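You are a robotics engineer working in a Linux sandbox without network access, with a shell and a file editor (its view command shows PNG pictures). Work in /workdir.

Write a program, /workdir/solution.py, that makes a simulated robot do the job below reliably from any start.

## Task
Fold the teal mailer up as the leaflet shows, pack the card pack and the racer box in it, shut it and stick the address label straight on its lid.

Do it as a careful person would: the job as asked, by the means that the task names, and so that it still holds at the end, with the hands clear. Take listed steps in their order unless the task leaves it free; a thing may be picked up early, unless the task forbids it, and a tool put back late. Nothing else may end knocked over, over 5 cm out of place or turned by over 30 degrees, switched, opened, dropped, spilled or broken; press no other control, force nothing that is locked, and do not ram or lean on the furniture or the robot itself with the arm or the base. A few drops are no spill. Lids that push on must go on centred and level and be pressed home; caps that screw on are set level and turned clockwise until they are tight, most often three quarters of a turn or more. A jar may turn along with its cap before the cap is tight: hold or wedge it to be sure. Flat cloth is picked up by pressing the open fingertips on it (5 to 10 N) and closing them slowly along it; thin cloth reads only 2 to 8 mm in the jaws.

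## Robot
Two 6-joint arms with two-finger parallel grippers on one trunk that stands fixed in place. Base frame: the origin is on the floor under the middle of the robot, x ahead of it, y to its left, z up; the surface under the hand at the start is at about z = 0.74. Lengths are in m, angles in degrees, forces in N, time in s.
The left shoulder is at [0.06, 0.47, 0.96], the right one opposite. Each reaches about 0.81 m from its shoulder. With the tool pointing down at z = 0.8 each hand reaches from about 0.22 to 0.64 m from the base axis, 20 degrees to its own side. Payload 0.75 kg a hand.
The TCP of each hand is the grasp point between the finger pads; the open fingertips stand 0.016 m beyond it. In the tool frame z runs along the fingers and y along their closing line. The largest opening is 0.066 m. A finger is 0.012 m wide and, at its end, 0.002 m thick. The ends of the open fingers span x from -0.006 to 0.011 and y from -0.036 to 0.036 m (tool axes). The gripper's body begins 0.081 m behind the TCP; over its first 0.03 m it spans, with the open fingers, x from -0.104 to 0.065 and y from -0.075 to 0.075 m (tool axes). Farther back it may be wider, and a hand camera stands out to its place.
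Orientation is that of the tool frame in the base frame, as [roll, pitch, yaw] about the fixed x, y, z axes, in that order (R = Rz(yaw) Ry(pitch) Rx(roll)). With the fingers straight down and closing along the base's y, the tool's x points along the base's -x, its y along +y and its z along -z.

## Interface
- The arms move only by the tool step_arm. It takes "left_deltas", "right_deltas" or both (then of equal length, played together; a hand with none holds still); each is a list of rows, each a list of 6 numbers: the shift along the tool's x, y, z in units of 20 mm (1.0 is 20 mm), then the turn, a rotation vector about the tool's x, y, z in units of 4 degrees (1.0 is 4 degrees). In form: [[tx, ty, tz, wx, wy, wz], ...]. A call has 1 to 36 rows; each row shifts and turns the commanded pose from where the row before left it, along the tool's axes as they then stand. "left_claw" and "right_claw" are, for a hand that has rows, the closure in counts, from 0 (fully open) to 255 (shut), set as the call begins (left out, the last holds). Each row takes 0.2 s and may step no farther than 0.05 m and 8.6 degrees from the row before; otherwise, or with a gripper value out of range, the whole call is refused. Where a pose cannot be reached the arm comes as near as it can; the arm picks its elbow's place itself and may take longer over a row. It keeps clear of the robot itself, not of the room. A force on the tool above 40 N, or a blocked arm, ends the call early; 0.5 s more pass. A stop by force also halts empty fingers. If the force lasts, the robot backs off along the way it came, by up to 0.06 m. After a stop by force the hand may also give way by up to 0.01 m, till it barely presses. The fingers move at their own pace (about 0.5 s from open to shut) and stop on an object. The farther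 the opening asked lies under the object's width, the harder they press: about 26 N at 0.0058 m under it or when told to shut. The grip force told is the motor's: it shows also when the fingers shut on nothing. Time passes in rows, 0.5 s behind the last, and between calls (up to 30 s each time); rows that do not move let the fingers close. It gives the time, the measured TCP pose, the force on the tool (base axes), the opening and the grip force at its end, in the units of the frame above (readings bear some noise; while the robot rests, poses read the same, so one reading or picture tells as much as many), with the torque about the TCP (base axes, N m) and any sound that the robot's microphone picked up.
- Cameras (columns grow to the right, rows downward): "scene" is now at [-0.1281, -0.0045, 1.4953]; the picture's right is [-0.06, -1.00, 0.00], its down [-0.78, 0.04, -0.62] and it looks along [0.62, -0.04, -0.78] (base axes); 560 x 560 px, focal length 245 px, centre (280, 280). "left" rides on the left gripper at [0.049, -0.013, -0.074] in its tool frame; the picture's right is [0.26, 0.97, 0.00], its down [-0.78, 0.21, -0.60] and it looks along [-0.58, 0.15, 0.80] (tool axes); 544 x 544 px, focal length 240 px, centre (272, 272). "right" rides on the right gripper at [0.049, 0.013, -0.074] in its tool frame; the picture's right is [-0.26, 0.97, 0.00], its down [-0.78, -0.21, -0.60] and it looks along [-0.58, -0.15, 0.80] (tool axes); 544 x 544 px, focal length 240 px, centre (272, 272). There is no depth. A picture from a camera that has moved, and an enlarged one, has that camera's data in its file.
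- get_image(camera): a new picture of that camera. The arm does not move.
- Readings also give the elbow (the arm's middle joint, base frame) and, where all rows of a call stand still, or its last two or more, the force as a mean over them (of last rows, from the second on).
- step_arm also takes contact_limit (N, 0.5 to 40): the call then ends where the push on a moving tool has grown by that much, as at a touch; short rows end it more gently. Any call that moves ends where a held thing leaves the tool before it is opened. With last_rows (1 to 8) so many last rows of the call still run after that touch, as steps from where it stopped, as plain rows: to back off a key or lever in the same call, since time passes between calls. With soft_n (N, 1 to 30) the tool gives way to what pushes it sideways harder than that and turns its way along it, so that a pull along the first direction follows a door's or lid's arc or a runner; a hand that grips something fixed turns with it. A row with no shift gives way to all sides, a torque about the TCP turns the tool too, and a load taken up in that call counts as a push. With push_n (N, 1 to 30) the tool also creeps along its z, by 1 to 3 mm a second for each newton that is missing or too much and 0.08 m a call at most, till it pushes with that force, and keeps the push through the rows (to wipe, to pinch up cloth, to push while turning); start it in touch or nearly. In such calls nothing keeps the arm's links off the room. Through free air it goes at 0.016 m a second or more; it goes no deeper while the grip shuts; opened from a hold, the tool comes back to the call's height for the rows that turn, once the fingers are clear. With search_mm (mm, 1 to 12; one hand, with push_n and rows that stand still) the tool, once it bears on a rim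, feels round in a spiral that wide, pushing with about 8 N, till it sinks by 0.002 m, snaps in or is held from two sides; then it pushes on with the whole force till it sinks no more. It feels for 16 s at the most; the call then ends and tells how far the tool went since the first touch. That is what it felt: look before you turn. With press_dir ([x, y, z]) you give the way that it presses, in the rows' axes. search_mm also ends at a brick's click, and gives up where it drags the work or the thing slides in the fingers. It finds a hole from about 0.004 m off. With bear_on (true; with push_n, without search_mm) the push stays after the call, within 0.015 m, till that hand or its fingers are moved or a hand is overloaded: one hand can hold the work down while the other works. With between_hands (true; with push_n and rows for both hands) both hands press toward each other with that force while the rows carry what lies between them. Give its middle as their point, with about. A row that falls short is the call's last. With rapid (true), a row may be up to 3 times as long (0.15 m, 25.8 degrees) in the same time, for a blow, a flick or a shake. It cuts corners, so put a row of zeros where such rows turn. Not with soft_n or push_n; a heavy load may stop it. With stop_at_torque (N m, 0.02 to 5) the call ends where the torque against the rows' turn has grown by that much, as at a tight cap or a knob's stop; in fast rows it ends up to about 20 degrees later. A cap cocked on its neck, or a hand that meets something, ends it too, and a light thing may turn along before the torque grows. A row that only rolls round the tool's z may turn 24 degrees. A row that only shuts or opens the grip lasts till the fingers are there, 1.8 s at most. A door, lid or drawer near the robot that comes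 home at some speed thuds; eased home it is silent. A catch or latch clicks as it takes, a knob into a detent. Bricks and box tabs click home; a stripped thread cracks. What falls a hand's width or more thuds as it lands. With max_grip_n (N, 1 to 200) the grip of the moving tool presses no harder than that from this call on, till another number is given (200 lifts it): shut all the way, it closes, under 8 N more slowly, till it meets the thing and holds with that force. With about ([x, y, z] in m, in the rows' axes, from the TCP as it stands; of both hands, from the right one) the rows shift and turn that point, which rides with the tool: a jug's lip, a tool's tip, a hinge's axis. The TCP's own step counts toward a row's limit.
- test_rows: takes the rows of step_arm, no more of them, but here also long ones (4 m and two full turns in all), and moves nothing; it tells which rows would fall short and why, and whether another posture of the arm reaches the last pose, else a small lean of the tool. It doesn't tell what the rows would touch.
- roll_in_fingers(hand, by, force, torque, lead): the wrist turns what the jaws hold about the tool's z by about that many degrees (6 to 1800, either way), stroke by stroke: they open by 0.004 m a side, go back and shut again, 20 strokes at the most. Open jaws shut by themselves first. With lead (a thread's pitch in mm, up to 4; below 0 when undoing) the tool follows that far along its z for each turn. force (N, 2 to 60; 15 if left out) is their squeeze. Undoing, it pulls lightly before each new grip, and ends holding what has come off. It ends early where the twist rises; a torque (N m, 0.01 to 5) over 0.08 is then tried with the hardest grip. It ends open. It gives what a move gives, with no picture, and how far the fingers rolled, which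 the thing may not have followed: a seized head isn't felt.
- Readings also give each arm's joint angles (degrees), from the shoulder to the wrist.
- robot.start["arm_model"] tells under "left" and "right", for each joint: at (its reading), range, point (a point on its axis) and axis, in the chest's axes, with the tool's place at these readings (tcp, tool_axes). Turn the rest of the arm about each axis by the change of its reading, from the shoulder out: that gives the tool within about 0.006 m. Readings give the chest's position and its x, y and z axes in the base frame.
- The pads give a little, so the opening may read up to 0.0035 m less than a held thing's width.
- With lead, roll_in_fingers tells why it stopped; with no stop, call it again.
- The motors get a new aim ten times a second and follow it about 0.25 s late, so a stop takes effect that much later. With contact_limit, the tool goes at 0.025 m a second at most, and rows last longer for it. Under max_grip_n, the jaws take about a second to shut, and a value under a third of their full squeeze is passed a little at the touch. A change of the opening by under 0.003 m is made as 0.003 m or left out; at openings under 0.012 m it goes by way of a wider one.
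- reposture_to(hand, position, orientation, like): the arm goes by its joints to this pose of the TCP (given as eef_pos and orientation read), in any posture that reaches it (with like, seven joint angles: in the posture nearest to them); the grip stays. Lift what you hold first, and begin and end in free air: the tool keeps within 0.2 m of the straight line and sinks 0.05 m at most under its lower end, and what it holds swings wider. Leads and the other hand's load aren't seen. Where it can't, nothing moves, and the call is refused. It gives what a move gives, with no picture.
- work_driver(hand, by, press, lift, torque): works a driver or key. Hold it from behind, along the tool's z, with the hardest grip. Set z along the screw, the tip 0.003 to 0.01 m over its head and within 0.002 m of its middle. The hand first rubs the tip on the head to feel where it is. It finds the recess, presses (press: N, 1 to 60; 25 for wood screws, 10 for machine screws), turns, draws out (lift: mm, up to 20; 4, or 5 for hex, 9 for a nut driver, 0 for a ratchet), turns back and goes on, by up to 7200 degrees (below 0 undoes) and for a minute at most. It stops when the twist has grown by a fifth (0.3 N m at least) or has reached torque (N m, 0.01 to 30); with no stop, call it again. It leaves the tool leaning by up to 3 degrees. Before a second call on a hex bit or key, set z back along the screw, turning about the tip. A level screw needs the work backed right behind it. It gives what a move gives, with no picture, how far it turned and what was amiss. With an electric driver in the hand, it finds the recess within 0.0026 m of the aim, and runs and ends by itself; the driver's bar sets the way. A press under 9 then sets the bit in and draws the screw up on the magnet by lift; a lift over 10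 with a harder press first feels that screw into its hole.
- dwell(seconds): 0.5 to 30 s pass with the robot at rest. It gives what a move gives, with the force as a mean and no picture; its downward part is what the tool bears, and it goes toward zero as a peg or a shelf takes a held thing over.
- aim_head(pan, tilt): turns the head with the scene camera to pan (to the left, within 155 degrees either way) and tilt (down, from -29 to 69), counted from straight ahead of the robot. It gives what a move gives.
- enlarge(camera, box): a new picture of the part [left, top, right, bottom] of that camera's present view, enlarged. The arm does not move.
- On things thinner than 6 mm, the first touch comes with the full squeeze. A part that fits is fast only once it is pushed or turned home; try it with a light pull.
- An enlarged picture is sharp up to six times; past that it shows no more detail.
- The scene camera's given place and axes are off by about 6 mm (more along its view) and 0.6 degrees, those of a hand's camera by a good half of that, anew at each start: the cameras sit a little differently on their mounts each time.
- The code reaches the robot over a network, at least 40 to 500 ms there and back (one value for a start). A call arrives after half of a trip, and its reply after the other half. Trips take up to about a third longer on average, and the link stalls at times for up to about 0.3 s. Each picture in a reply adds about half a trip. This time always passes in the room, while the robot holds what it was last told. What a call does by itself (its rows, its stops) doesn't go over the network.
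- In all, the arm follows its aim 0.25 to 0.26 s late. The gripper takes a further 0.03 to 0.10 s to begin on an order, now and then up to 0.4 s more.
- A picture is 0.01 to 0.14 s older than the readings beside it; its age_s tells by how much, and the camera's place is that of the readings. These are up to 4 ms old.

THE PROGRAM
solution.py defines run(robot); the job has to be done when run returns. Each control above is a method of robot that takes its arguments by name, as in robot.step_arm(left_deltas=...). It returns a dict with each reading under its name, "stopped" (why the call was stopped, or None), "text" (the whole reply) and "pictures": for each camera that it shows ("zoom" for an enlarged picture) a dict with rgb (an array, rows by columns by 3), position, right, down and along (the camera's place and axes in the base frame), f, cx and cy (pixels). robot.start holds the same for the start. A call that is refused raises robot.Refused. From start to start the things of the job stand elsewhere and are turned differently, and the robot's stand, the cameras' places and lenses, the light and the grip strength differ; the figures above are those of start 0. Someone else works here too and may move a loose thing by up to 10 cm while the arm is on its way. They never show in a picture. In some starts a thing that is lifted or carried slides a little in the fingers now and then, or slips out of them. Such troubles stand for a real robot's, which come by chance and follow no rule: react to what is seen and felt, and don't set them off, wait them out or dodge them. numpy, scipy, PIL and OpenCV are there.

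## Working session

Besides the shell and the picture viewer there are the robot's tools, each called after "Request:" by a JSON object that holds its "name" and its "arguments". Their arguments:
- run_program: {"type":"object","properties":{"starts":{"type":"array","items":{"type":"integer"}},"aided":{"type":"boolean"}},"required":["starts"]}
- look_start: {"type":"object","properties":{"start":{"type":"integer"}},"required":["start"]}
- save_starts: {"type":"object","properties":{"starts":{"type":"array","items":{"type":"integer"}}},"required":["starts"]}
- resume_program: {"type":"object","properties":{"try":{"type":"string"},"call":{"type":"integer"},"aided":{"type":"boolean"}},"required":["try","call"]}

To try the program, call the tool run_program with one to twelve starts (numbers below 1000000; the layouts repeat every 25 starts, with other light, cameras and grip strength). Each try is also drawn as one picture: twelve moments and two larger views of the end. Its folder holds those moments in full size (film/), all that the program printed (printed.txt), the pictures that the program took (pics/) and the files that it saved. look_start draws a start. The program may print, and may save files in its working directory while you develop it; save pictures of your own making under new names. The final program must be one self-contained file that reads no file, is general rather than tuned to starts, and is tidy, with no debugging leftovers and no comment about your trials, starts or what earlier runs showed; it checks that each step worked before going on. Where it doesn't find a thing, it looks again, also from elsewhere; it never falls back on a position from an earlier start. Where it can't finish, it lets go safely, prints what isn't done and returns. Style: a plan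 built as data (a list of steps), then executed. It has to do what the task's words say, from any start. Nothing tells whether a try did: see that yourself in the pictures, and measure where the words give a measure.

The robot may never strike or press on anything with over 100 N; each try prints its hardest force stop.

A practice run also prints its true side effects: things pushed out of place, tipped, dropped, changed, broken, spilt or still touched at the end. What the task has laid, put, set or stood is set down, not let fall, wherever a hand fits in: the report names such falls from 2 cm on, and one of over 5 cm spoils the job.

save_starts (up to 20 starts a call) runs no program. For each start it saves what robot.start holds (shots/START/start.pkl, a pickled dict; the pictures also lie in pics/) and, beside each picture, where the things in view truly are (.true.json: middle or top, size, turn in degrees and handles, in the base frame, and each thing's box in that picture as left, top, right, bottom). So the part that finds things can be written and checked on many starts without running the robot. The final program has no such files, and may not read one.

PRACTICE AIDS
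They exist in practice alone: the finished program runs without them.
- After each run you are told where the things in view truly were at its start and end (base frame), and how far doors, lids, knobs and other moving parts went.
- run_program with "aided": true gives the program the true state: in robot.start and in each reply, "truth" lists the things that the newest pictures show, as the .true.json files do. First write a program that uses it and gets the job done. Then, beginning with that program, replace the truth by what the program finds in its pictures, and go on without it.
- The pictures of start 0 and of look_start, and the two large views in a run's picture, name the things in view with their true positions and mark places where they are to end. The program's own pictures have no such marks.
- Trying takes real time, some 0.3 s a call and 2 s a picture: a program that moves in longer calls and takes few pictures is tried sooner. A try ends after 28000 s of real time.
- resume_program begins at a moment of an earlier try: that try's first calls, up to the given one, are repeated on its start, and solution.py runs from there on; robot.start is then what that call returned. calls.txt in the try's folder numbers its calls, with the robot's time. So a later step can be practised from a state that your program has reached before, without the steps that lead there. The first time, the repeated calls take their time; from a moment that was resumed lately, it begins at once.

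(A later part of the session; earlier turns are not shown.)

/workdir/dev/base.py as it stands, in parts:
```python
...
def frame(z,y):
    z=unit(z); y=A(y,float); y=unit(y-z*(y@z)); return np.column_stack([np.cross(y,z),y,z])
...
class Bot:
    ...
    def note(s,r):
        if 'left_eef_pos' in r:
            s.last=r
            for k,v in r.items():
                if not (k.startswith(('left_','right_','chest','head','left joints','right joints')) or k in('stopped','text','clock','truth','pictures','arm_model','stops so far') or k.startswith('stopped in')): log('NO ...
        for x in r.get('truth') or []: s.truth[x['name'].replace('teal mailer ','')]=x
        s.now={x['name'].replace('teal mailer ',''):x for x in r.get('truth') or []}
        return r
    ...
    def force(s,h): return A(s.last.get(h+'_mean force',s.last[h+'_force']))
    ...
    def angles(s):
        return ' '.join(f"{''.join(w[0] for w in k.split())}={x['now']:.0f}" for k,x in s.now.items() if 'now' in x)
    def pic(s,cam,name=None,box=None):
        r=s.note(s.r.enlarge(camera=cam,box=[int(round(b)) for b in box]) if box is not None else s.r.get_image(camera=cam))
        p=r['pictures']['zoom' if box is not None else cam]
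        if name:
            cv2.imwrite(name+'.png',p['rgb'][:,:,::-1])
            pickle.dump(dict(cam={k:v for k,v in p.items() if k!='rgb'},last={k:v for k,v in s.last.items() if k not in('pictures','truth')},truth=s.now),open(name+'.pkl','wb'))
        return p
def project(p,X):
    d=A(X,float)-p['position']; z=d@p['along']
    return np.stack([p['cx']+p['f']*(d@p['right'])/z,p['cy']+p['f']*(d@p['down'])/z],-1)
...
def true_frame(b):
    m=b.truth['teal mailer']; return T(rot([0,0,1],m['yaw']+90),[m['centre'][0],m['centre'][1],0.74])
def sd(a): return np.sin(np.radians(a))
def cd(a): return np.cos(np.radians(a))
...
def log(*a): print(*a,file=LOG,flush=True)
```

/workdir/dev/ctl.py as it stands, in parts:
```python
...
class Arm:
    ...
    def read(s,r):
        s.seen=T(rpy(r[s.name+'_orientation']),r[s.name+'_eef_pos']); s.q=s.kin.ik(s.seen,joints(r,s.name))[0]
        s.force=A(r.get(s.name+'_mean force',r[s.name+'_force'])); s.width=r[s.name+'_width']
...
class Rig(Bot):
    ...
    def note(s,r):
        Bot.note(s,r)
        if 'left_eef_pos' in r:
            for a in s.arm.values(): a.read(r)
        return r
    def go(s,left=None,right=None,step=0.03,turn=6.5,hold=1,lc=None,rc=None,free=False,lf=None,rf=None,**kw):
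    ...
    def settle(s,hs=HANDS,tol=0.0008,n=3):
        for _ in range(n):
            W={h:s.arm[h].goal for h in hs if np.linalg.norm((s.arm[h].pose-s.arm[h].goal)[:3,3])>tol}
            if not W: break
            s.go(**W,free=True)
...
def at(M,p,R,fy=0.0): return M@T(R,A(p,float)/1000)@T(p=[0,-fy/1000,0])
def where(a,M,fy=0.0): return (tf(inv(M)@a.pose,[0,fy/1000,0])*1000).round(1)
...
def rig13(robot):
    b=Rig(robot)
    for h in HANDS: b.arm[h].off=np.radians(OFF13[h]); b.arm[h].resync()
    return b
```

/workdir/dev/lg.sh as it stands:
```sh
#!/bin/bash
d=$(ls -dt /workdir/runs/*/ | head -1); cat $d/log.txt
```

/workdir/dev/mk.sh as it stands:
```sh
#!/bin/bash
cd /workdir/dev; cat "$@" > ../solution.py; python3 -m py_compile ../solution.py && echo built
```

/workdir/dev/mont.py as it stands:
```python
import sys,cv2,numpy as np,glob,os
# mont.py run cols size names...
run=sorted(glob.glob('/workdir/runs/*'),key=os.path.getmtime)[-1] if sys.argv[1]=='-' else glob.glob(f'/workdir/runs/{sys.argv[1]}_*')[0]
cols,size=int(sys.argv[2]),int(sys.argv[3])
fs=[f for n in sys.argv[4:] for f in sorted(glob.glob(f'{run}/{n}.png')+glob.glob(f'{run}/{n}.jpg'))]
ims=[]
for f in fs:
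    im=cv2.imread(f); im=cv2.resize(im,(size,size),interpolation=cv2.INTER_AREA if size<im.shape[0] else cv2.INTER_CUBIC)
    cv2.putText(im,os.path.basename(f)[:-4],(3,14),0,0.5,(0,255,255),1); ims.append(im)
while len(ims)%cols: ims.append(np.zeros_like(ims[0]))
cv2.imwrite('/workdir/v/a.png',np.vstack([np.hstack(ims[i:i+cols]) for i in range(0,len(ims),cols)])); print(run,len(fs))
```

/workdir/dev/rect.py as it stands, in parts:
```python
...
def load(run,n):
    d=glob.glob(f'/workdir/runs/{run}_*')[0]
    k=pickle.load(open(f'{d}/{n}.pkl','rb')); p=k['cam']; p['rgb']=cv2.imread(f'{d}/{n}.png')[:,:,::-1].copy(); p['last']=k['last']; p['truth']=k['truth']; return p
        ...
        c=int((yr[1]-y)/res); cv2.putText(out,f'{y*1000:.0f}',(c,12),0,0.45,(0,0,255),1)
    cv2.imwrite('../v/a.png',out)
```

View /workdir/runs/003_start5/leaf.png

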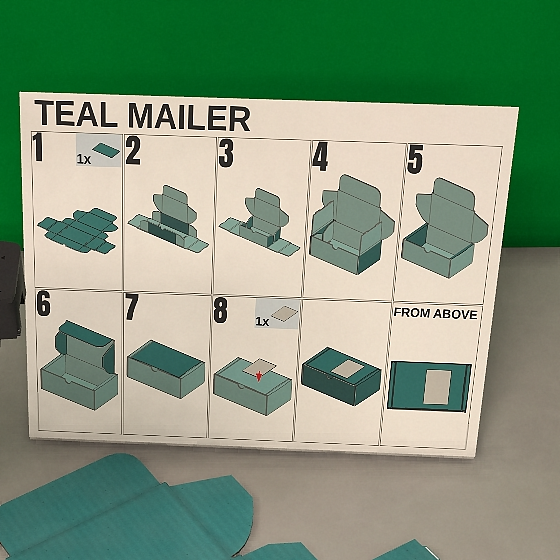

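View /workdir/runs/015_start13/film.png

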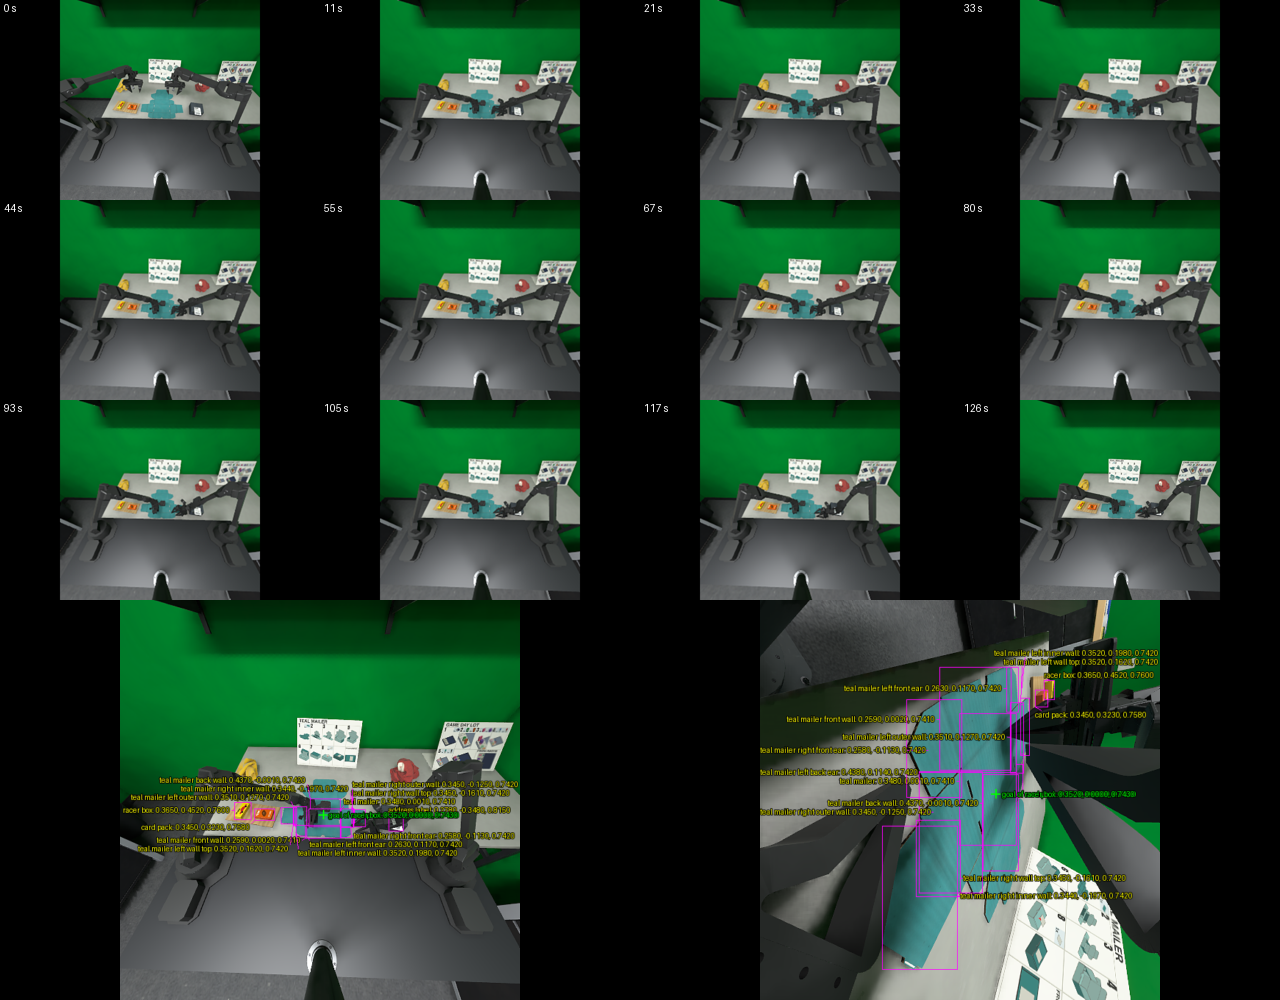

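```bash
cd /workdir/dev; cat > e9.py <<'E'
def run(robot):
    b=rig13(robot); M=true_frame(b)
    RL=frame([0,-sd(25),-cd(25)],[0,1,0]); fy=-33; X=-85
    ang=lambda: b.now.get('right front ear',{}).get('now')
    t=20; z0=1.7
    RR=frame([0,sd(t),-cd(t)],[0,1,0])
    for z in (60,30,50,20,8):
        b.go(left=at(M,[-80,70,z+3],RL),right=at(M,[X,-150,z],RR,fy),free=True,lc=255,rc=0)
    b.settle(); b.pic('right')
    b.go(left=at(M,[-80,70,5],RL),lf=[0,0,-10])
    def P(th,r,off=1.5): return at(M,[X,-90-r*cd(th)-off*sd(th),1.5+r*sd(th)-off*cd(th)],RR,fy)
    b.go(right=at(M,[X,-146,z0+0.3],RR,fy)); b.go(right=at(M,[X,-133,z0+0.5],RR,fy),step=0.004)
    b.go(right=[at(M,[X,-133+z*z/100,z0+z],RR,fy) for z in (6,12)],step=0.004); log('scoop',ang())
    b.go(right=[P(30,42),P(45,40)],step=0.006); log(45,ang(),where(b.R,M,fy),b.R.force)
    cur=45
    for th in (60,90,120,150,170):
        b.go(right=[P(a,38) for a in list(range(cur,th,15))+[th]],step=0.01,hold=3); o=[th,ang(),where(b.R,M,fy),b.R.force.round(1)]
        b.pic('right',f'a{th}')
        if th==120:
            b.note(robot.dwell(seconds=5)); o+=['dwell',ang()]
        cur=max(25,th-90)
        b.go(right=[P(a,38) for a in list(range(th,cur,-15))+[cur]],step=0.02,hold=2); o+=['back',cur,ang()]
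        b.note(robot.dwell(seconds=3)); o+=[ang()]
        log(*o,b.angles())
    b.note(robot.dwell(seconds=20)); log(ang())
    b.note(robot.dwell(seconds=30)); log(ang())
E
./mk.sh base.py ctl.py e9.py
```

```text
built
```

Request:
{"name": "run_program", "arguments": {"starts": [13], "aided": true}}

```text
start 13: the program ran to its end; ended at 118 s after 34 calls; force stops 0; side effects: order box front is still touched; picture: runs/016_start13/film.png
truly, at the start (base frame, m): teal mailer middle [0.348, 0.0, 0.741], turned -90.0 degrees; card pack middle [0.345, 0.323, 0.758], turned -6.0 degrees; teal mailer inside top [0.352, 0.0, 0.743], turned -90.0 degrees; racer box middle [0.365, 0.452, 0.76], turned -13.0 degrees; address label middle [0.278, -0.348, 0.815], turned -99.0 degrees; teal mailer right outer wall middle [0.347, -0.126, 0.741], turned to -0.0 degrees (shut 90.0, open 0.0); teal mailer left inner wall middle [0.348, 0.197, 0.741], turned to 0.0 degrees (shut 90.0, open 0.0); teal mailer right wall top middle [0.347, -0.162, 0.741], turned to 0.0 degrees (shut 90.0, open 0.0); teal mailer right front ear middle [0.26, -0.115, 0.741], turned to -0.0 degrees (shut 90.0, open 0.0); teal mailer left wall top middle [0.348, 0.162, 0.741], turned to 0.0 degrees (shut 90.0, open 0.0); teal mailer right back ear middle [0.435, -0.115, 0.741], turned to 0.0 degrees (shut 90.0, open 0.0); teal mailer right inner wall middle [0.347, -0.197, 0.741], turned to 0.0 degrees (shut 90.0, open 0.0); teal mailer left outer wall middle [0.348, 0.126, 0.741], turned to -0.0 degrees (shut 90.0, open 0.0); teal mailer front wall middle [0.259, 0.0, 0.741], turned to 0.0 degrees (shut 90.0, open 0.0); teal mailer back wall middle [0.437, 0.0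, 0.741], turned to -0.0 degrees (shut 90.0, open 0.0); teal mailer left back ear middle [0.436, 0.115, 0.741], turned to 0.0 degrees (shut 90.0, open 0.0)
truly, at the end (base frame, m): teal mailer middle [0.348, 0.0, 0.742], turned -90.0 degrees; card pack middle [0.345, 0.323, 0.758], turned -6.0 degrees; teal mailer inside top [0.352, 0.0, 0.743], turned -90.0 degrees; racer box middle [0.365, 0.452, 0.76], turned -13.0 degrees; address label middle [0.278, -0.348, 0.815], turned -99.0 degrees; teal mailer left front ear middle [0.261, 0.115, 0.742], turned to 0.0 degrees (shut 90.0, open 0.0); teal mailer right front ear middle [0.26, -0.115, 0.742], turned to -0.0 degrees (shut 90.0, open 0.0); teal mailer front wall middle [0.259, 0.0, 0.741], turned to -0.0 degrees (shut 90.0, open 0.0); teal mailer left outer wall middle [0.348, 0.126, 0.742], turned to 0.0 degrees (shut 90.0, open 0.0); teal mailer left wall top middle [0.348, 0.162, 0.742], turned to -0.0 degrees (shut 90.0, open 0.0); teal mailer right outer wall middle [0.347, -0.126, 0.742], turned to -0.0 degrees (shut 90.0, open 0.0); teal mailer right wall top middle [0.347, -0.162, 0.742], turned to 0.0 degrees (shut 90.0, open 0.0); teal mailer left inner wall middle [0.349, 0.197, 0.742], turned to -0.0 degrees (shut 90.0, open 0.0); teal mailer right inner wall middle [0.347, -0.197, 0.742], turned to 0.0 degrees (shut 90.0, open 0.0); teal mailer left back ear middle [0.436, 0.114, 0.742], turned to 0.0 degrees (shut 90.0, open 0.0); teal mailer back wall middle [0.437, -0.001, 0.742], turned to -0.0 degrees (shut 90.0, open 0.0)
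truly, parts that move: teal mailer right outer wall turns from 90 (shut) to 0 (open) degrees: -0 at the start, -0 to -0 on the way, -0 at the end; teal mailer left inner wall turns from 90 (shut) to 0 (open) degrees: 0 at the start, 0 to 0 on the way, -0 at the end; teal mailer right wall top turns from 90 (shut) to 0 (open) degrees: 0 at the start, 0 to 0 on the way, 0 at the end; teal mailer right front ear turns from 90 (shut) to 0 (open) degrees: -0 at the start, -0 to -0 on the way, -0 at the end; teal mailer left wall top turns from 90 (shut) to 0 (open) degrees: 0 at the start, 0 to 0 on the way, -0 at the end; teal mailer right back ear turns from 90 (shut) to 0 (open) degrees: 0 at the start, 0 to 0 on the way, -0 at the end; teal mailer right inner wall turns from 90 (shut) to 0 (open) degrees: 0 at the start, 0 to 0 on the way, 0 at the end; teal mailer left outer wall turns from 90 (shut) to 0 (open) degrees: -0 at the start, -0 to -0 on the way, 0 at the end
```

```bash
cd /workdir/dev; ./lg.sh; python3 mont.py - 3 400 'a*'
```

```text
scoop -0.0
45 -0.0 [ -85.8 -121.7   28.6] [-0.7 -0.3 -7.4]
60 -0.0 [ -85.2 -110.5   36.9] [-1.5 -2.9 -4. ] back 25 -0.0 -0.0 lfe=0 rfe=-0 fw=-0 low=0 row=-0 rwt=-0 lwt=-0 riw=-0 liw=-0 lbe=0 rbe=-0
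90 -0.0 [-85.5 -93.5  38.7] [-4.6 -8.   2.1] back 25 -0.0 -0.0 lfe=0 rfe=-0 fw=-0 low=0 row=-0 rwt=-0 lwt=-0 riw=-0 liw=-0 lbe=0 rbe=-0
120 -0.0 [-85.3 -74.7  33.9] [-4.4 -8.3  2.1] dwell -0.0 back 30 -0.0 -0.0 lfe=0 rfe=-0 fw=-0 low=0 row=-0 rwt=-0 lwt=-0 riw=-0 liw=-0 lbe=0 rbe=-0
150 -0.0 [-84.4 -59.   21.3] [-3.6 -7.6  3.6] back 60 -0.0 -0.0 lfe=0 rfe=-0 fw=-0 low=0 row=-0 lwt=-0 rwt=-0 liw=-0 riw=-0 lbe=0 rbe=-0
170 -0.0 [-85.3 -52.9   8.8] [-3.7 -7.8  4.2] back 80 -0.0 -0.0 lfe=0 rfe=-0 fw=-0 low=0 lwt=-0 row=-0 rwt=-0 liw=-0 riw=0 lbe=0 bw=-0
-0.0
-0.0
/workdir/runs/016_start13 5
```

```bash
cd /workdir/dev; python3 - <<'E'
s=open('e9.py').read()
s=s.replace("""    b.go(right=at(M,[X,-146,z0+0.3],RR,fy)); b.go(right=at(M,[X,-133,z0+0.5],RR,fy),step=0.004)
    b.go(right=[at(M,[X,-133+z*z/100,z0+z],RR,fy) for z in (6,12)],step=0.004); log('scoop',ang())
""","""    for dz in (0.3,-0.2,-0.7,-1.2):
        b.go(right=at(M,[X,-150,18],RR,fy),free=True); b.go(right=at(M,[X,-148,6],RR,fy),free=True); b.settle(['right'])
        b.go(right=at(M,[X,-146,z0+dz],RR,fy)); log(dz,where(b.R,M,fy),b.R.force); b.go(right=at(M,[X,-133,z0+dz+0.2],RR,fy),step=0.004); log(where(b.R,M,fy),b.R.force)
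        b.go(right=[at(M,[X,-133+z*z/100,z0+z],RR,fy) for z in (6,12)],step=0.004); log('scoop',ang(),where(b.R,M,fy),b.R.force)
        if ang()>3: break
""")
open('e9.py','w').write(s)
E
./mk.sh base.py ctl.py e9.py
```

```text
built
```

Request:
{"name": "run_program", "arguments": {"starts": [13], "aided": true}}

```text
start 13: the program ran to its end; ended at 123 s after 39 calls; force stops 0; side effects: order box front is still touched; picture: runs/017_start13/film.png
truly, at the start (base frame, m): teal mailer middle [0.348, 0.0, 0.741], turned -90.0 degrees; card pack middle [0.345, 0.323, 0.758], turned -6.0 degrees; teal mailer inside top [0.352, 0.0, 0.743], turned -90.0 degrees; racer box middle [0.365, 0.452, 0.76], turned -13.0 degrees; address label middle [0.278, -0.348, 0.815], turned -99.0 degrees; teal mailer right outer wall middle [0.347, -0.126, 0.741], turned to -0.0 degrees (shut 90.0, open 0.0); teal mailer left inner wall middle [0.348, 0.197, 0.741], turned to 0.0 degrees (shut 90.0, open 0.0); teal mailer right wall top middle [0.347, -0.162, 0.741], turned to 0.0 degrees (shut 90.0, open 0.0); teal mailer right front ear middle [0.26, -0.115, 0.741], turned to -0.0 degrees (shut 90.0, open 0.0); teal mailer left wall top middle [0.348, 0.162, 0.741], turned to 0.0 degrees (shut 90.0, open 0.0); teal mailer right back ear middle [0.435, -0.115, 0.741], turned to 0.0 degrees (shut 90.0, open 0.0); teal mailer right inner wall middle [0.347, -0.197, 0.741], turned to 0.0 degrees (shut 90.0, open 0.0); teal mailer left outer wall middle [0.348, 0.126, 0.741], turned to -0.0 degrees (shut 90.0, open 0.0); teal mailer front wall middle [0.259, 0.0, 0.741], turned to 0.0 degrees (shut 90.0, open 0.0); teal mailer back wall middle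 [0.437, 0.0, 0.741], turned to -0.0 degrees (shut 90.0, open 0.0); teal mailer left back ear middle [0.436, 0.115, 0.741], turned to 0.0 degrees (shut 90.0, open 0.0)
truly, at the end (base frame, m): teal mailer middle [0.348, 0.0, 0.742], turned -90.0 degrees; card pack middle [0.345, 0.323, 0.758], turned -6.0 degrees; teal mailer inside top [0.352, 0.0, 0.743], turned -90.0 degrees; racer box middle [0.365, 0.452, 0.76], turned -13.0 degrees; address label middle [0.278, -0.348, 0.815], turned -99.0 degrees; teal mailer left front ear middle [0.261, 0.115, 0.742], turned to 0.0 degrees (shut 90.0, open 0.0); teal mailer right front ear middle [0.26, -0.115, 0.742], turned to -0.0 degrees (shut 90.0, open 0.0); teal mailer front wall middle [0.259, 0.0, 0.741], turned to -0.0 degrees (shut 90.0, open 0.0); teal mailer left outer wall middle [0.348, 0.126, 0.742], turned to 0.0 degrees (shut 90.0, open 0.0); teal mailer left wall top middle [0.349, 0.161, 0.742], turned to -0.0 degrees (shut 90.0, open 0.0); teal mailer right outer wall middle [0.347, -0.126, 0.742], turned to -0.0 degrees (shut 90.0, open 0.0); teal mailer right wall top middle [0.347, -0.162, 0.742], turned to 0.0 degrees (shut 90.0, open 0.0); teal mailer left inner wall middle [0.349, 0.197, 0.742], turned to -0.0 degrees (shut 90.0, open 0.0); teal mailer right inner wall middle [0.347, -0.198, 0.742], turned to 0.0 degrees (shut 90.0, open 0.0); teal mailer left back ear middle [0.436, 0.114, 0.742], turned to 0.0 degrees (shut 90.0, open 0.0); teal mailer back wall middle [0.437, -0.001, 0.742], turned to -0.0 degrees (shut 90.0, open 0.0)
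truly, parts that move: teal mailer right outer wall turns from 90 (shut) to 0 (open) degrees: -0 at the start, -0 to -0 on the way, -0 at the end; teal mailer left inner wall turns from 90 (shut) to 0 (open) degrees: 0 at the start, 0 to 0 on the way, -0 at the end; teal mailer right wall top turns from 90 (shut) to 0 (open) degrees: 0 at the start, 0 to 0 on the way, 0 at the end; teal mailer right front ear turns from 90 (shut) to 0 (open) degrees: -0 at the start, -0 to 10 on the way, -0 at the end; teal mailer left wall top turns from 90 (shut) to 0 (open) degrees: 0 at the start, 0 to 0 on the way, -0 at the end; teal mailer right back ear turns from 90 (shut) to 0 (open) degrees: 0 at the start, 0 to 0 on the way, -0 at the end; teal mailer right inner wall turns from 90 (shut) to 0 (open) degrees: 0 at the start, 0 to 0 on the way, 0 at the end; teal mailer left outer wall turns from 90 (shut) to 0 (open) degrees: -0 at the start, -0 to -0 on the way, 0 at the end
```

```bash
cd /workdir/dev; ./lg.sh; python3 mont.py - 3 400 'a*'
```

```text
0.3 [ -85.  -146.3    2.5] [-2.9 -6.1  4.7]
[ -84.7 -137.7    1.4] [ -5.  -10.7   4.1]
scoop 10.0 [ -84.6 -136.9   10.6] [-0.8 -3.9 -8.5]
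45 0.0 [ -84.6 -120.8   27.9] [-0.8 -0.4 -7.1]
60 0.0 [ -84.  -110.4   35.6] [-1.6 -2.5 -4.4] back 25 0.0 0.0 lfe=0 rfe=0 fw=-0 low=0 row=-0 rwt=0 lwt=-0 riw=0 liw=-0 lbe=0 rbe=-0
90 0.0 [-84.5 -93.3  39.1] [-4.6 -8.   2.1] back 25 0.0 0.0 lfe=0 rfe=0 fw=-0 low=0 row=-0 rwt=0 lwt=-0 riw=0 liw=-0 lbe=0 rbe=-0
120 0.0 [-85.  -73.2  34.2] [-4.6 -8.7  2.1] dwell 0.0 back 30 0.0 0.0 lfe=0 rfe=0 fw=-0 low=0 row=-0 rwt=0 lwt=-0 riw=0 liw=-0 lbe=0 rbe=-0
150 0.0 [-85.1 -57.7  21.3] [-3.7 -7.   3.2] back 60 0.0 -0.0 lfe=0 rfe=-0 fw=-0 low=0 row=-0 lwt=-0 rwt=0 liw=-0 riw=0 lbe=0 rbe=-0
170 -0.0 [-85.1 -52.7   9.9] [-3.9 -7.6  4.1] back 80 -0.0 -0.0 lfe=0 rfe=-0 fw=-0 low=0 lwt=-0 row=-0 rwt=0 liw=-0 riw=0 lbe=0 bw=-0
-0.0
-0.0
/workdir/runs/017_start13 5
```

```bash
cd /workdir/dev; cat > e10.py <<'E'
def run(robot):
    b=rig13(robot); M=true_frame(b)
    RL=frame([0,-sd(25),-cd(25)],[0,1,0]); fy=-33; X=-85
    ang=lambda: b.now.get('right front ear',{}).get('now')
    RR=frame([0,sd(20),-cd(20)],[0,1,0])
    for z in (60,30,50,20,8):
        b.go(left=at(M,[-80,70,z+3],RL),right=at(M,[X,-150,z],RR,fy),free=True,lc=255,rc=0)
    b.settle(); b.pic('right')
    b.go(left=at(M,[-80,70,5],RL),lf=[0,0,-10])
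    def rel():
        p=where(b.R,M,fy); a=ang(); y,z=-90-p[1],p[2]-1.5
        return f"{a:.0f}:({y*cd(a)+z*sd(a):.1f},{-y*sd(a)+z*cd(a):.1f})"
    for t,z0,r in ((20,1.7,43),(45,2.4,43),(45,2.4,39),(60,2.6,42),(5,1.1,42)):
        RR=frame([0,sd(t),-cd(t)],[0,1,0])
        P=lambda th,r: at(M,[X,-90-r*cd(th),z0+r*sd(th)],RR,fy)
        b.go(right=at(M,[X,-150,18],RR,fy),free=True); b.go(right=at(M,[X,-148,6],RR,fy),free=True); b.settle(['right'])
        b.go(right=at(M,[X,-146,z0+0.2],RR,fy)); o=[t,r,where(b.R,M,fy)[2]]; b.go(right=P(0.5,r),step=0.004); o+=[b.R.force.round(0),rel()]
        for th in (4,8,12,16,20,25,30,35,40,45,50,60):
            b.go(right=P(th,r),step=0.004); o+=[rel()]
            if th>10 and ang()<1: break
        log(*o)
        b.go(right=at(M,[X,-160,40],RR,fy)); log('rest',ang())
E
./mk.sh base.py ctl.py e10.py
```

```text
built
```

Request:
{"name": "run_program", "arguments": {"starts": [13], "aided": true}}

```text
start 13: the program ran to its end; ended at 112 s after 92 calls; force stops 0; side effects: order box front is still touched; picture: runs/018_start13/film.png
truly, at the start (base frame, m): teal mailer middle [0.348, 0.0, 0.741], turned -90.0 degrees; card pack middle [0.345, 0.323, 0.758], turned -6.0 degrees; teal mailer inside top [0.352, 0.0, 0.743], turned -90.0 degrees; racer box middle [0.365, 0.452, 0.76], turned -13.0 degrees; address label middle [0.278, -0.348, 0.815], turned -99.0 degrees; teal mailer right outer wall middle [0.347, -0.126, 0.741], turned to -0.0 degrees (shut 90.0, open 0.0); teal mailer left inner wall middle [0.348, 0.197, 0.741], turned to 0.0 degrees (shut 90.0, open 0.0); teal mailer right wall top middle [0.347, -0.162, 0.741], turned to 0.0 degrees (shut 90.0, open 0.0); teal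 mailer right front ear middle [0.26, -0.115, 0.741], turned to -0.0 degrees (shut 90.0, open 0.0); teal mailer left wall top middle [0.348, 0.162, 0.741], turned to 0.0 degrees (shut 90.0, open 0.0); teal mailer right back ear middle [0.435, -0.115, 0.741], turned to 0.0 degrees (shut 90.0, open 0.0); teal mailer right inner wall middle [0.347, -0.197, 0.741], turned to 0.0 degrees (shut 90.0, open 0.0); teal mailer left outer wall middle [0.348, 0.126, 0.741], turned to -0.0 degrees (shut 90.0, open 0.0); teal mailer front wall middle [0.259, 0.0, 0.741], turned to 0.0 degrees (shut 90.0, open 0.0); teal mailer back wall middle [0.437, 0.0, 0.741], turned to -0.0 degrees (shut 90.0, open 0.0); teal mailer left back ear middle [0.436, 0.115, 0.741], turned to 0.0 degrees (shut 90.0, open 0.0)
truly, at the end (base frame, m): teal mailer middle [0.348, 0.0, 0.742], turned -90.0 degrees; card pack middle [0.345, 0.323, 0.758], turned -6.0 degrees; teal mailer inside top [0.352, 0.0, 0.743], turned -90.0 degrees; racer box middle [0.365, 0.452, 0.76], turned -13.0 degrees; address label middle [0.278, -0.348, 0.815], turned -99.0 degrees; teal mailer left front ear middle [0.261, 0.115, 0.742], turned to 0.0 degrees (shut 90.0, open 0.0); teal mailer right front ear middle [0.26, -0.112, 0.753], turned to 28.3 degrees (shut 90.0, open 0.0); teal mailer front wall middle [0.259, 0.0, 0.741], turned to -0.0 degrees (shut 90.0, open 0.0); teal mailer left outer wall middle [0.348, 0.126, 0.742], turned to 0.0 degrees (shut 90.0, open 0.0); teal mailer right outer wall middle [0.348, -0.126, 0.742], turned to -0.0 degrees (shut 90.0, open 0.0); teal mailer right wall top middle [0.348, -0.162, 0.742], turned to -0.0 degrees (shut 90.0, open 0.0); teal mailer left wall top middle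 [0.348, 0.162, 0.742], turned to -0.0 degrees (shut 90.0, open 0.0); teal mailer right inner wall middle [0.348, -0.197, 0.742], turned to -0.0 degrees (shut 90.0, open 0.0); teal mailer left inner wall middle [0.348, 0.197, 0.742], turned to -0.0 degrees (shut 90.0, open 0.0); teal mailer left back ear middle [0.436, 0.115, 0.742], turned to 0.0 degrees (shut 90.0, open 0.0); teal mailer right back ear middle [0.435, -0.115, 0.742], turned to -0.0 degrees (shut 90.0, open 0.0)
truly, parts that move: teal mailer right outer wall turns from 90 (shut) to 0 (open) degrees: -0 at the start, -0 to -0 on the way, -0 at the end; teal mailer left inner wall turns from 90 (shut) to 0 (open) degrees: 0 at the start, 0 to 0 on the way, -0 at the end; teal mailer right wall top turns from 90 (shut) to 0 (open) degrees: 0 at the start, 0 to 0 on the way, -0 at the end; teal mailer right front ear turns from 90 (shut) to 0 (open) degrees: -0 at the start, -0 to 57.5 on the way, 28.3 at the end; teal mailer left wall top turns from 90 (shut) to 0 (open) degrees: 0 at the start, 0 to 0 on the way, -0 at the end; teal mailer right back ear turns from 90 (shut) to 0 (open) degrees: 0 at the start, 0 to 0 on the way, -0 at the end; teal mailer right inner wall turns from 90 (shut) to 0 (open) degrees: 0 at the start, 0 to 0 on the way, -0 at the end; teal mailer left outer wall turns from 90 (shut) to 0 (open) degrees: -0 at the start, -0 to -0 on the way, 0 at the end
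```

```bash
cd /workdir/dev; ./lg.sh
```

```text
20 43 2.5 [ -5. -11.   5.] -0:(47.7,0.2) 1:(47.4,0.1) 3:(47.5,0.5) 7:(47.5,0.8) 10:(47.6,0.9) 0:(42.3,14.5)
rest 0.0
45 43 3.3 [ -3. -11.   8.] 0:(47.9,0.9) 0:(47.5,2.2) 4:(47.5,2.6) 6:(47.5,2.9) 9:(47.5,3.0) 12:(47.7,3.3) 18:(47.9,3.8) 22:(47.9,4.2) 24:(48.2,4.4) 27:(48.2,4.6) 32:(48.7,4.8) 35:(48.8,5.0) 50:(49.9,5.8)
rest 21.3
45 39 2.5 [ -4. -16.  16.] 21:(42.2,-15.4) 21:(36.4,-6.1) 21:(39.2,-7.2) 21:(39.8,-4.7) 24:(39.3,-2.6) 26:(39.7,-1.8) 28:(40.5,-1.3) 32:(40.5,-0.4) 36:(40.3,0.5) 40:(41.0,1.4) 43:(41.0,1.9) 46:(41.3,2.3) 54:(40.8,2.5)
rest 24.4
60 42 2.7 [ -5. -14.  14.] 24:(42.9,-18.4) 24:(39.5,-11.4) 24:(40.7,-8.9) 24:(41.0,-6.5) 24:(42.1,-3.2) 24:(42.2,-0.9) 27:(42.9,0.9) 32:(42.5,1.6) 35:(43.5,1.5) 39:(43.7,1.7) 43:(43.4,1.9) 48:(43.3,2.2) 57:(43.2,2.7)
rest 26.5
5 42 0.8 [-4. -9.  3.] 26:(38.7,-19.2) 26:(39.6,-16.1) 26:(39.9,-14.2) 26:(41.0,-10.8) 28:(41.0,-8.8) 29:(42.0,-7.1) 32:(42.5,-6.7) 36:(42.3,-6.3) 39:(42.0,-5.5) 43:(41.9,-5.0) 46:(42.6,-3.6) 50:(42.6,-2.7) 58:(42.3,-1.6)
rest 28.3
```

```bash
cd /workdir/dev; cat > e11.py <<'E'
def run(robot):
    b=rig13(robot); M=true_frame(b)
    RL=frame([0,-sd(25),-cd(25)],[0,1,0]); fy=-33; X=-85
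    ang=lambda: b.now.get('right front ear',{}).get('now')
    RR=frame([0,sd(20),-cd(20)],[0,1,0])
    for z in (60,30,50,20,8):
        b.go(left=at(M,[-80,70,z+3],RL),right=at(M,[X,-150,z],RR,fy),free=True,lc=255,rc=0)
    b.settle(); b.pic('right')
    b.go(left=at(M,[-80,70,5],RL),lf=[0,0,-10])
    def rel():
        p=where(b.R,M,fy); a=ang(); y,z=-90-p[1],p[2]-1.5
        return f"{a:.0f}:({y*cd(a)+z*sd(a):.1f},{-y*sd(a)+z*cd(a):.1f})"
    def scoop(t,z0,press,r):
        RR=frame([0,sd(t),-cd(t)],[0,1,0])
        P=lambda th,r,z=0: at(M,[X,-90-r*cd(th),z+r*sd(th)],RR,fy)
        b.go(right=at(M,[X,-150,18],RR,fy),free=True); b.go(right=at(M,[X,-146,6],RR,fy),free=True); b.settle(['right'])
        b.go(right=at(M,[X,-144,z0],RR,fy)); o=[t,z0,press,r,where(b.R,M,fy)[2],b.R.force.round(0)]; b.go(right=P(0,45,z0),step=0.004); o+=[b.R.force.round(0),rel()]
        if press: b.go(right=P(0,48,0),rf=[0,press[0],-press[1]]); o+=[b.R.force.round(0),rel()]
        b.go(right=[P(4,r,1),P(10,r,1),P(20,r,1)],step=0.01); o+=[b.R.force.round(0),rel()]
        b.note(robot.dwell(seconds=2)); o+=[rel()]
        log(*o); return P
    for t,z0,press,r in ((6,1.5,None,42),(6,0.5,None,42),(6,-0.5,None,42),(6,-2,None,42),(6,2.5,(5,10),42),(6,1.5,(5,10),42),(6,0,(8,10),42),(6,1.5,(8,20),40),(6,1.5,(5,10),38)):
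        P=scoop(t,z0,press,r)
        b.go(right=at(M,[X,-160,20],RR,fy)); M=true_frame(b)
    P=scoop(6,1,(5,10),42); cur=20; log(ang())
    RR=frame([0,sd(25),-cd(25)],[0,1,0]); P=lambda th,r: at(M,[X,-90-r*cd(th)-2*sd(th),1.5+r*sd(th)-2*cd(th)],RR,fy)
    for th in (60,90,120,150,170):
        b.go(right=[P(a,38) for a in list(range(cur+15,th,15))+[th]],step=0.02,hold=3); o=[th,rel(),b.R.force.round(1)]
        b.pic('right',f'a{th}')
        cur=th-50
        b.go(right=[P(a,38) for a in list(range(th,cur,-15))+[cur]],step=0.02,hold=2); o+=['back',cur,ang()]
        b.note(robot.dwell(seconds=3)); o+=[ang()]
        log(*o,b.angles())
    b.note(robot.dwell(seconds=30)); log(ang())
E
./mk.sh base.py ctl.py e11.py
```

```text
built
```

Request:
{"name": "run_program", "arguments": {"starts": [13], "aided": true}}

```text
start 13: the program ran to its end; ended at 219 s after 121 calls; force stops 0; side effects: order box front is still touched; order box right front ear is still touched; picture: runs/019_start13/film.png
truly, at the start (base frame, m): teal mailer middle [0.348, 0.0, 0.741], turned -90.0 degrees; card pack middle [0.345, 0.323, 0.758], turned -6.0 degrees; teal mailer inside top [0.352, 0.0, 0.743], turned -90.0 degrees; racer box middle [0.365, 0.452, 0.76], turned -13.0 degrees; address label middle [0.278, -0.348, 0.815], turned -99.0 degrees; teal mailer right outer wall middle [0.347, -0.126, 0.741], turned to -0.0 degrees (shut 90.0, open 0.0); teal mailer left inner wall middle [0.348, 0.197, 0.741], turned to 0.0 degrees (shut 90.0, open 0.0); teal mailer right wall top middle [0.347, -0.162, 0.741], turned to 0.0 degrees (shut 90.0, open 0.0); teal mailer right front ear middle [0.26, -0.115, 0.741], turned to -0.0 degrees (shut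 90.0, open 0.0); teal mailer left wall top middle [0.348, 0.162, 0.741], turned to 0.0 degrees (shut 90.0, open 0.0); teal mailer right back ear middle [0.435, -0.115, 0.741], turned to 0.0 degrees (shut 90.0, open 0.0); teal mailer right inner wall middle [0.347, -0.197, 0.741], turned to 0.0 degrees (shut 90.0, open 0.0); teal mailer left outer wall middle [0.348, 0.126, 0.741], turned to -0.0 degrees (shut 90.0, open 0.0); teal mailer front wall middle [0.259, 0.0, 0.741], turned to 0.0 degrees (shut 90.0, open 0.0); teal mailer back wall middle [0.437, 0.0, 0.741], turned to -0.0 degrees (shut 90.0, open 0.0); teal mailer left back ear middle [0.436, 0.115, 0.741], turned to 0.0 degrees (shut 90.0, open 0.0)
truly, at the end (base frame, m): teal mailer middle [0.349, 0.0, 0.742], turned -90.0 degrees; card pack middle [0.345, 0.323, 0.758], turned -6.0 degrees; teal mailer inside top [0.353, 0.0, 0.743], turned -90.0 degrees; racer box middle [0.365, 0.452, 0.76], turned -13.0 degrees; address label middle [0.278, -0.348, 0.815], turned -99.0 degrees; teal mailer left front ear middle [0.261, 0.115, 0.742], turned to 0.0 degrees (shut 90.0, open 0.0); teal mailer right front ear middle [0.262, -0.082, 0.765], turned to 109.0 degrees (shut 90.0, open 0.0); teal mailer front wall middle [0.261, 0.0, 0.741], turned to -0.0 degrees (shut 90.0, open 0.0); teal mailer left outer wall middle [0.349, 0.126, 0.742], turned to 0.0 degrees (shut 90.0, open 0.0); teal mailer left wall top middle [0.348, 0.162, 0.742], turned to -0.0 degrees (shut 90.0, open 0.0); teal mailer right outer wall middle [0.35, -0.126, 0.742], turned to -0.0 degrees (shut 90.0, open 0.0); teal mailer left inner wall middle [0.348, 0.197, 0.742], turned to -0.0 degrees (shut 90.0, open 0.0); teal mailer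 right wall top middle [0.35, -0.162, 0.742], turned to -0.0 degrees (shut 90.0, open 0.0); teal mailer left back ear middle [0.436, 0.116, 0.742], turned to 0.0 degrees (shut 90.0, open 0.0); teal mailer right inner wall middle [0.35, -0.197, 0.742], turned to 0.0 degrees (shut 90.0, open 0.0); teal mailer back wall middle [0.438, 0.001, 0.742], turned to -0.0 degrees (shut 90.0, open 0.0)
truly, parts that move: teal mailer right outer wall turns from 90 (shut) to 0 (open) degrees: -0 at the start, -0 to -0 on the way, -0 at the end; teal mailer left inner wall turns from 90 (shut) to 0 (open) degrees: 0 at the start, 0 to 0 on the way, -0 at the end; teal mailer right wall top turns from 90 (shut) to 0 (open) degrees: 0 at the start, 0 to 0 on the way, -0 at the end; teal mailer right front ear turns from 90 (shut) to 0 (open) degrees: -0 at the start, -0 to 171.2 on the way, 109 at the end; teal mailer left wall top turns from 90 (shut) to 0 (open) degrees: 0 at the start, 0 to 0 on the way, -0 at the end; teal mailer right back ear turns from 90 (shut) to 0 (open) degrees: 0 at the start, 0 to 0 on the way, -0 at the end; teal mailer right inner wall turns from 90 (shut) to 0 (open) degrees: 0 at the start, 0 to 0 on the way, 0 at the end; teal mailer left outer wall turns from 90 (shut) to 0 (open) degrees: -0 at the start, -0 to -0 on the way, 0 at the end
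```

```bash
cd /workdir/dev; ./lg.sh
```

```text
6 1.5 None 42 2.2 [-3. -7.  4.] [ -6. -10.   4.] -0:(47.7,-0.6) [-1. -6. -8.] 12:(47.6,0.5) 13:(47.5,0.4)
6 0.5 None 42 1.1 [ -6. -10.   6.] [ -5. -11.   9.] 0:(50.0,-0.9) [-1. -4. -8.] 13:(47.7,0.3) 14:(47.7,0.4)
6 -0.5 None 42 0.8 [-0. -3. 11.] [ -5. -16.  12.] 0:(52.1,-0.6) [-1. -4. -7.] 13:(47.8,0.7) 14:(47.8,0.9)
6 -2 None 42 0.7 [ -6. -13.  13.] [ -8. -18.  18.] 0:(54.0,-0.8) [-0. -5. -8.] 12:(47.8,0.9) 14:(47.8,0.7)
6 2.5 (5, 10) 42 2.6 [-4. -8.  2.] [ -4. -11.   4.] -0:(47.9,0.0) [ 1. -3. 24.] -0:(48.2,-0.7) [-3. -6. -8.] 12:(47.8,0.1) 13:(47.6,-0.1)
6 1.5 (5, 10) 42 1.9 [-3. -7.  4.] [ -4. -11.   3.] 0:(47.9,-0.2) [4. 2. 7.] -0:(48.2,-0.7) [-1. -5. -8.] 13:(47.9,-0.1) 14:(47.7,0.3)
6 0 (8, 10) 42 0.9 [-4. -9.  7.] [ -4. -10.   5.] 1:(48.7,-1.2) [ 4. -3.  8.] 0:(48.0,-1.3) [ 0. -4. -7.] 14:(47.9,-0.2) 15:(47.9,-0.4)
6 1.5 (8, 20) 40 1.4 [-4. -6.  4.] [ -4. -11.   3.] 1:(47.9,-1.3) [ 4.  0. 21.] 0:(48.0,-1.3) [-1. -8. -8.] 12:(47.6,-0.7) 13:(47.9,-0.3)
6 1.5 (5, 10) 38 1.4 [-4. -7.  4.] [ -5. -11.   3.] 1:(48.0,-1.2) [-1. -4. 25.] 1:(48.2,-1.5) [-1. -9. -8.] 10:(47.7,-1.3) 11:(47.4,-0.9)
6 1 (5, 10) 42 0.7 [-3. -8.  5.] [-5. -9.  3.] 1:(48.2,-1.8) [3. 1. 8.] 1:(48.2,-1.7) [-0. -3. -8.] 15:(47.7,-0.8) 16:(47.8,-1.0)
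15.7
60 53:(38.5,0.2) [-0.2 -1.8 -7.9] back 10 25.5 25.5 rfe=26 lfe=0 fw=-0 row=0 low=0 rwt=0 lwt=-0 riw=0 liw=-0 lbe=0 rbe=-0
90 78:(36.3,3.1) [-4.6 -8.8  2.2] back 40 40.8 39.7 rfe=40 lfe=0 fw=-0 low=0 row=0 rwt=0 lwt=-0 riw=0 liw=-0 lbe=0 rbe=-0
120 110:(34.9,2.4) [-4.5 -8.9  2.8] back 70 63.6 63.3 lfe=0 rfe=63 fw=-0 low=0 row=0 lwt=-0 rwt=-0 liw=-0 riw=0 lbe=0 rbe=-0
150 146:(36.3,0.6) [-3.4 -7.7  4.8] back 100 93.7 93.1 lfe=0 rfe=93 fw=-0 low=0 lwt=-0 row=-0 liw=-0 rwt=-0 riw=0 lbe=0 bw=-0
170 171:(36.8,-1.9) [-3.9 -7.9  5.2] back 120 112.6 111.6 lfe=0 rfe=112 fw=-0 low=0 lwt=-0 row=-0 liw=-0 rwt=-0 lbe=0 riw=0 bw=-0
109.0
```

```bash
cd /workdir/dev; cat rect.py; cat > lay.py <<'E'
import json,glob,pickle,cv2,numpy as np
from base import *
ims=[]
for s in range(25):
    st=pickle.load(open(f'../shots/{s}/start.pkl','rb')); p=st['pictures']['scene']
    tr={}
    for f in glob.glob(f'../shots/{s}/pics/*.true.json'):
        d=json.load(open(f))
        for x in (d if isinstance(d,list) else d.get('things',d)): tr[x['name']]=x
    o=[s]
    for k in tr:
        if 'now' in tr[k] or 'inside' in k or 'pack' in k or 'racer' in k: continue
        o.append(f"{k.split()[-1]} {tr[k]['centre'][0]:.3f} {tr[k]['centre'][1]:.3f} {tr[k]['yaw']:.0f}")
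    print(*o,sep=' | ')
    xs=np.linspace(0.85,0.05,200); ys=np.linspace(0.6,-0.6,300); X,Y=np.meshgrid(xs,ys,indexing='ij')
    uv=project(p,np.stack([X,Y,0*X+0.74],-1)).astype(np.float32)
    im=cv2.remap(p['rgb'],uv[...,0],uv[...,1],cv2.INTER_LINEAR)[:,:,::-1].copy()
    for x in (0.2,0.4,0.6): cv2.line(im,(0,int((0.85-x)*250)),(299,int((0.85-x)*250)),(0,0,255),1)
    cv2.putText(im,str(s),(3,195),0,0.5,(0,255,255),1); ims.append(im)
cv2.imwrite('../v/a.png',np.vstack([np.hstack(ims[i:i+5]) for i in range(0,25,5)]))
E
python3 lay.py
```

```text
from base import *
import glob
def load(run,n):
    d=glob.glob(f'/workdir/runs/{run}_*')[0]
    k=pickle.load(open(f'{d}/{n}.pkl','rb')); p=k['cam']; p['rgb']=cv2.imread(f'{d}/{n}.png')[:,:,::-1].copy(); p['last']=k['last']; p['truth']=k['truth']; return p
def rectify(p,M,xr,yr,res,z=0.003):
    xs=np.arange(xr[1],xr[0],-res); ys=np.arange(yr[1],yr[0],-res)
    Y,X=np.meshgrid(ys,xs); P=tf(M,np.stack([X,Y,np.full_like(X,z)],-1))
    uv=(project(p,P)-0.5).astype(np.float32)
    return cv2.remap(p['rgb'],uv[...,0],uv[...,1],cv2.INTER_CUBIC)
if __name__=='__main__':
    M=T(rot([0,0,1],-0.2),[0.348,0,0.74])
    out=None
    xr,yr,res=(-0.14,0.31),(-0.06,0.26),0.0003
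    out=rectify(load('004','whole'),M,xr,yr,res)
    for n in ['part2','part0']:
        im=rectify(load('004',n),M,xr,yr,res); m=cv2.erode((im.sum(2)>0).astype(np.uint8),np.ones((7,7)))>0; out[m]=im[m]
    out=out[:,:,::-1].copy()
    for x in np.arange(-0.14,0.31,0.02):
        r=int((xr[1]-x)/res); cv2.putText(out,f'{x*1000:.0f}',(0,r),0,0.45,(0,0,255),1)
        for y in np.arange(-0.06,0.26,0.02):
            c=int((yr[1]-y)/res); cv2.circle(out,(c,r),1,(0,0,255),-1)
    for y in np.arange(-0.06,0.26,0.02):
        c=int((yr[1]-y)/res); cv2.putText(out,f'{y*1000:.0f}',(c,12),0,0.45,(0,0,255),1)
    cv2.imwrite('../v/a.png',out)
0 | mailer 0.286 -0.006 -63 | label 0.338 -0.431 -80 | board 0.356 0.362 14
1 | mailer 0.372 -0.130 -55 | label 0.320 -0.432 -108 | board 0.318 0.323 -88
2 | mailer 0.329 0.009 -93 | label 0.252 -0.374 -86 | board 0.357 0.331 -118
3 | mailer 0.277 0.024 -122 | label 0.267 -0.351 -100 | feeder 0.308 -0.358 -100
4 | mailer 0.267 -0.044 -83 | label 0.254 -0.364 -84Traceback (most recent call last):
  File "/workdir/dev/lay.py", line 13, in <module>
    o.append(f"{k.split()[-1]} {tr[k]['centre'][0]:.3f} {tr[k]['centre'][1]:.3f} {tr[k]['yaw']:.0f}")
                                                                                  ~~~~~^^^^^^^
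KeyError: 'yaw'
```

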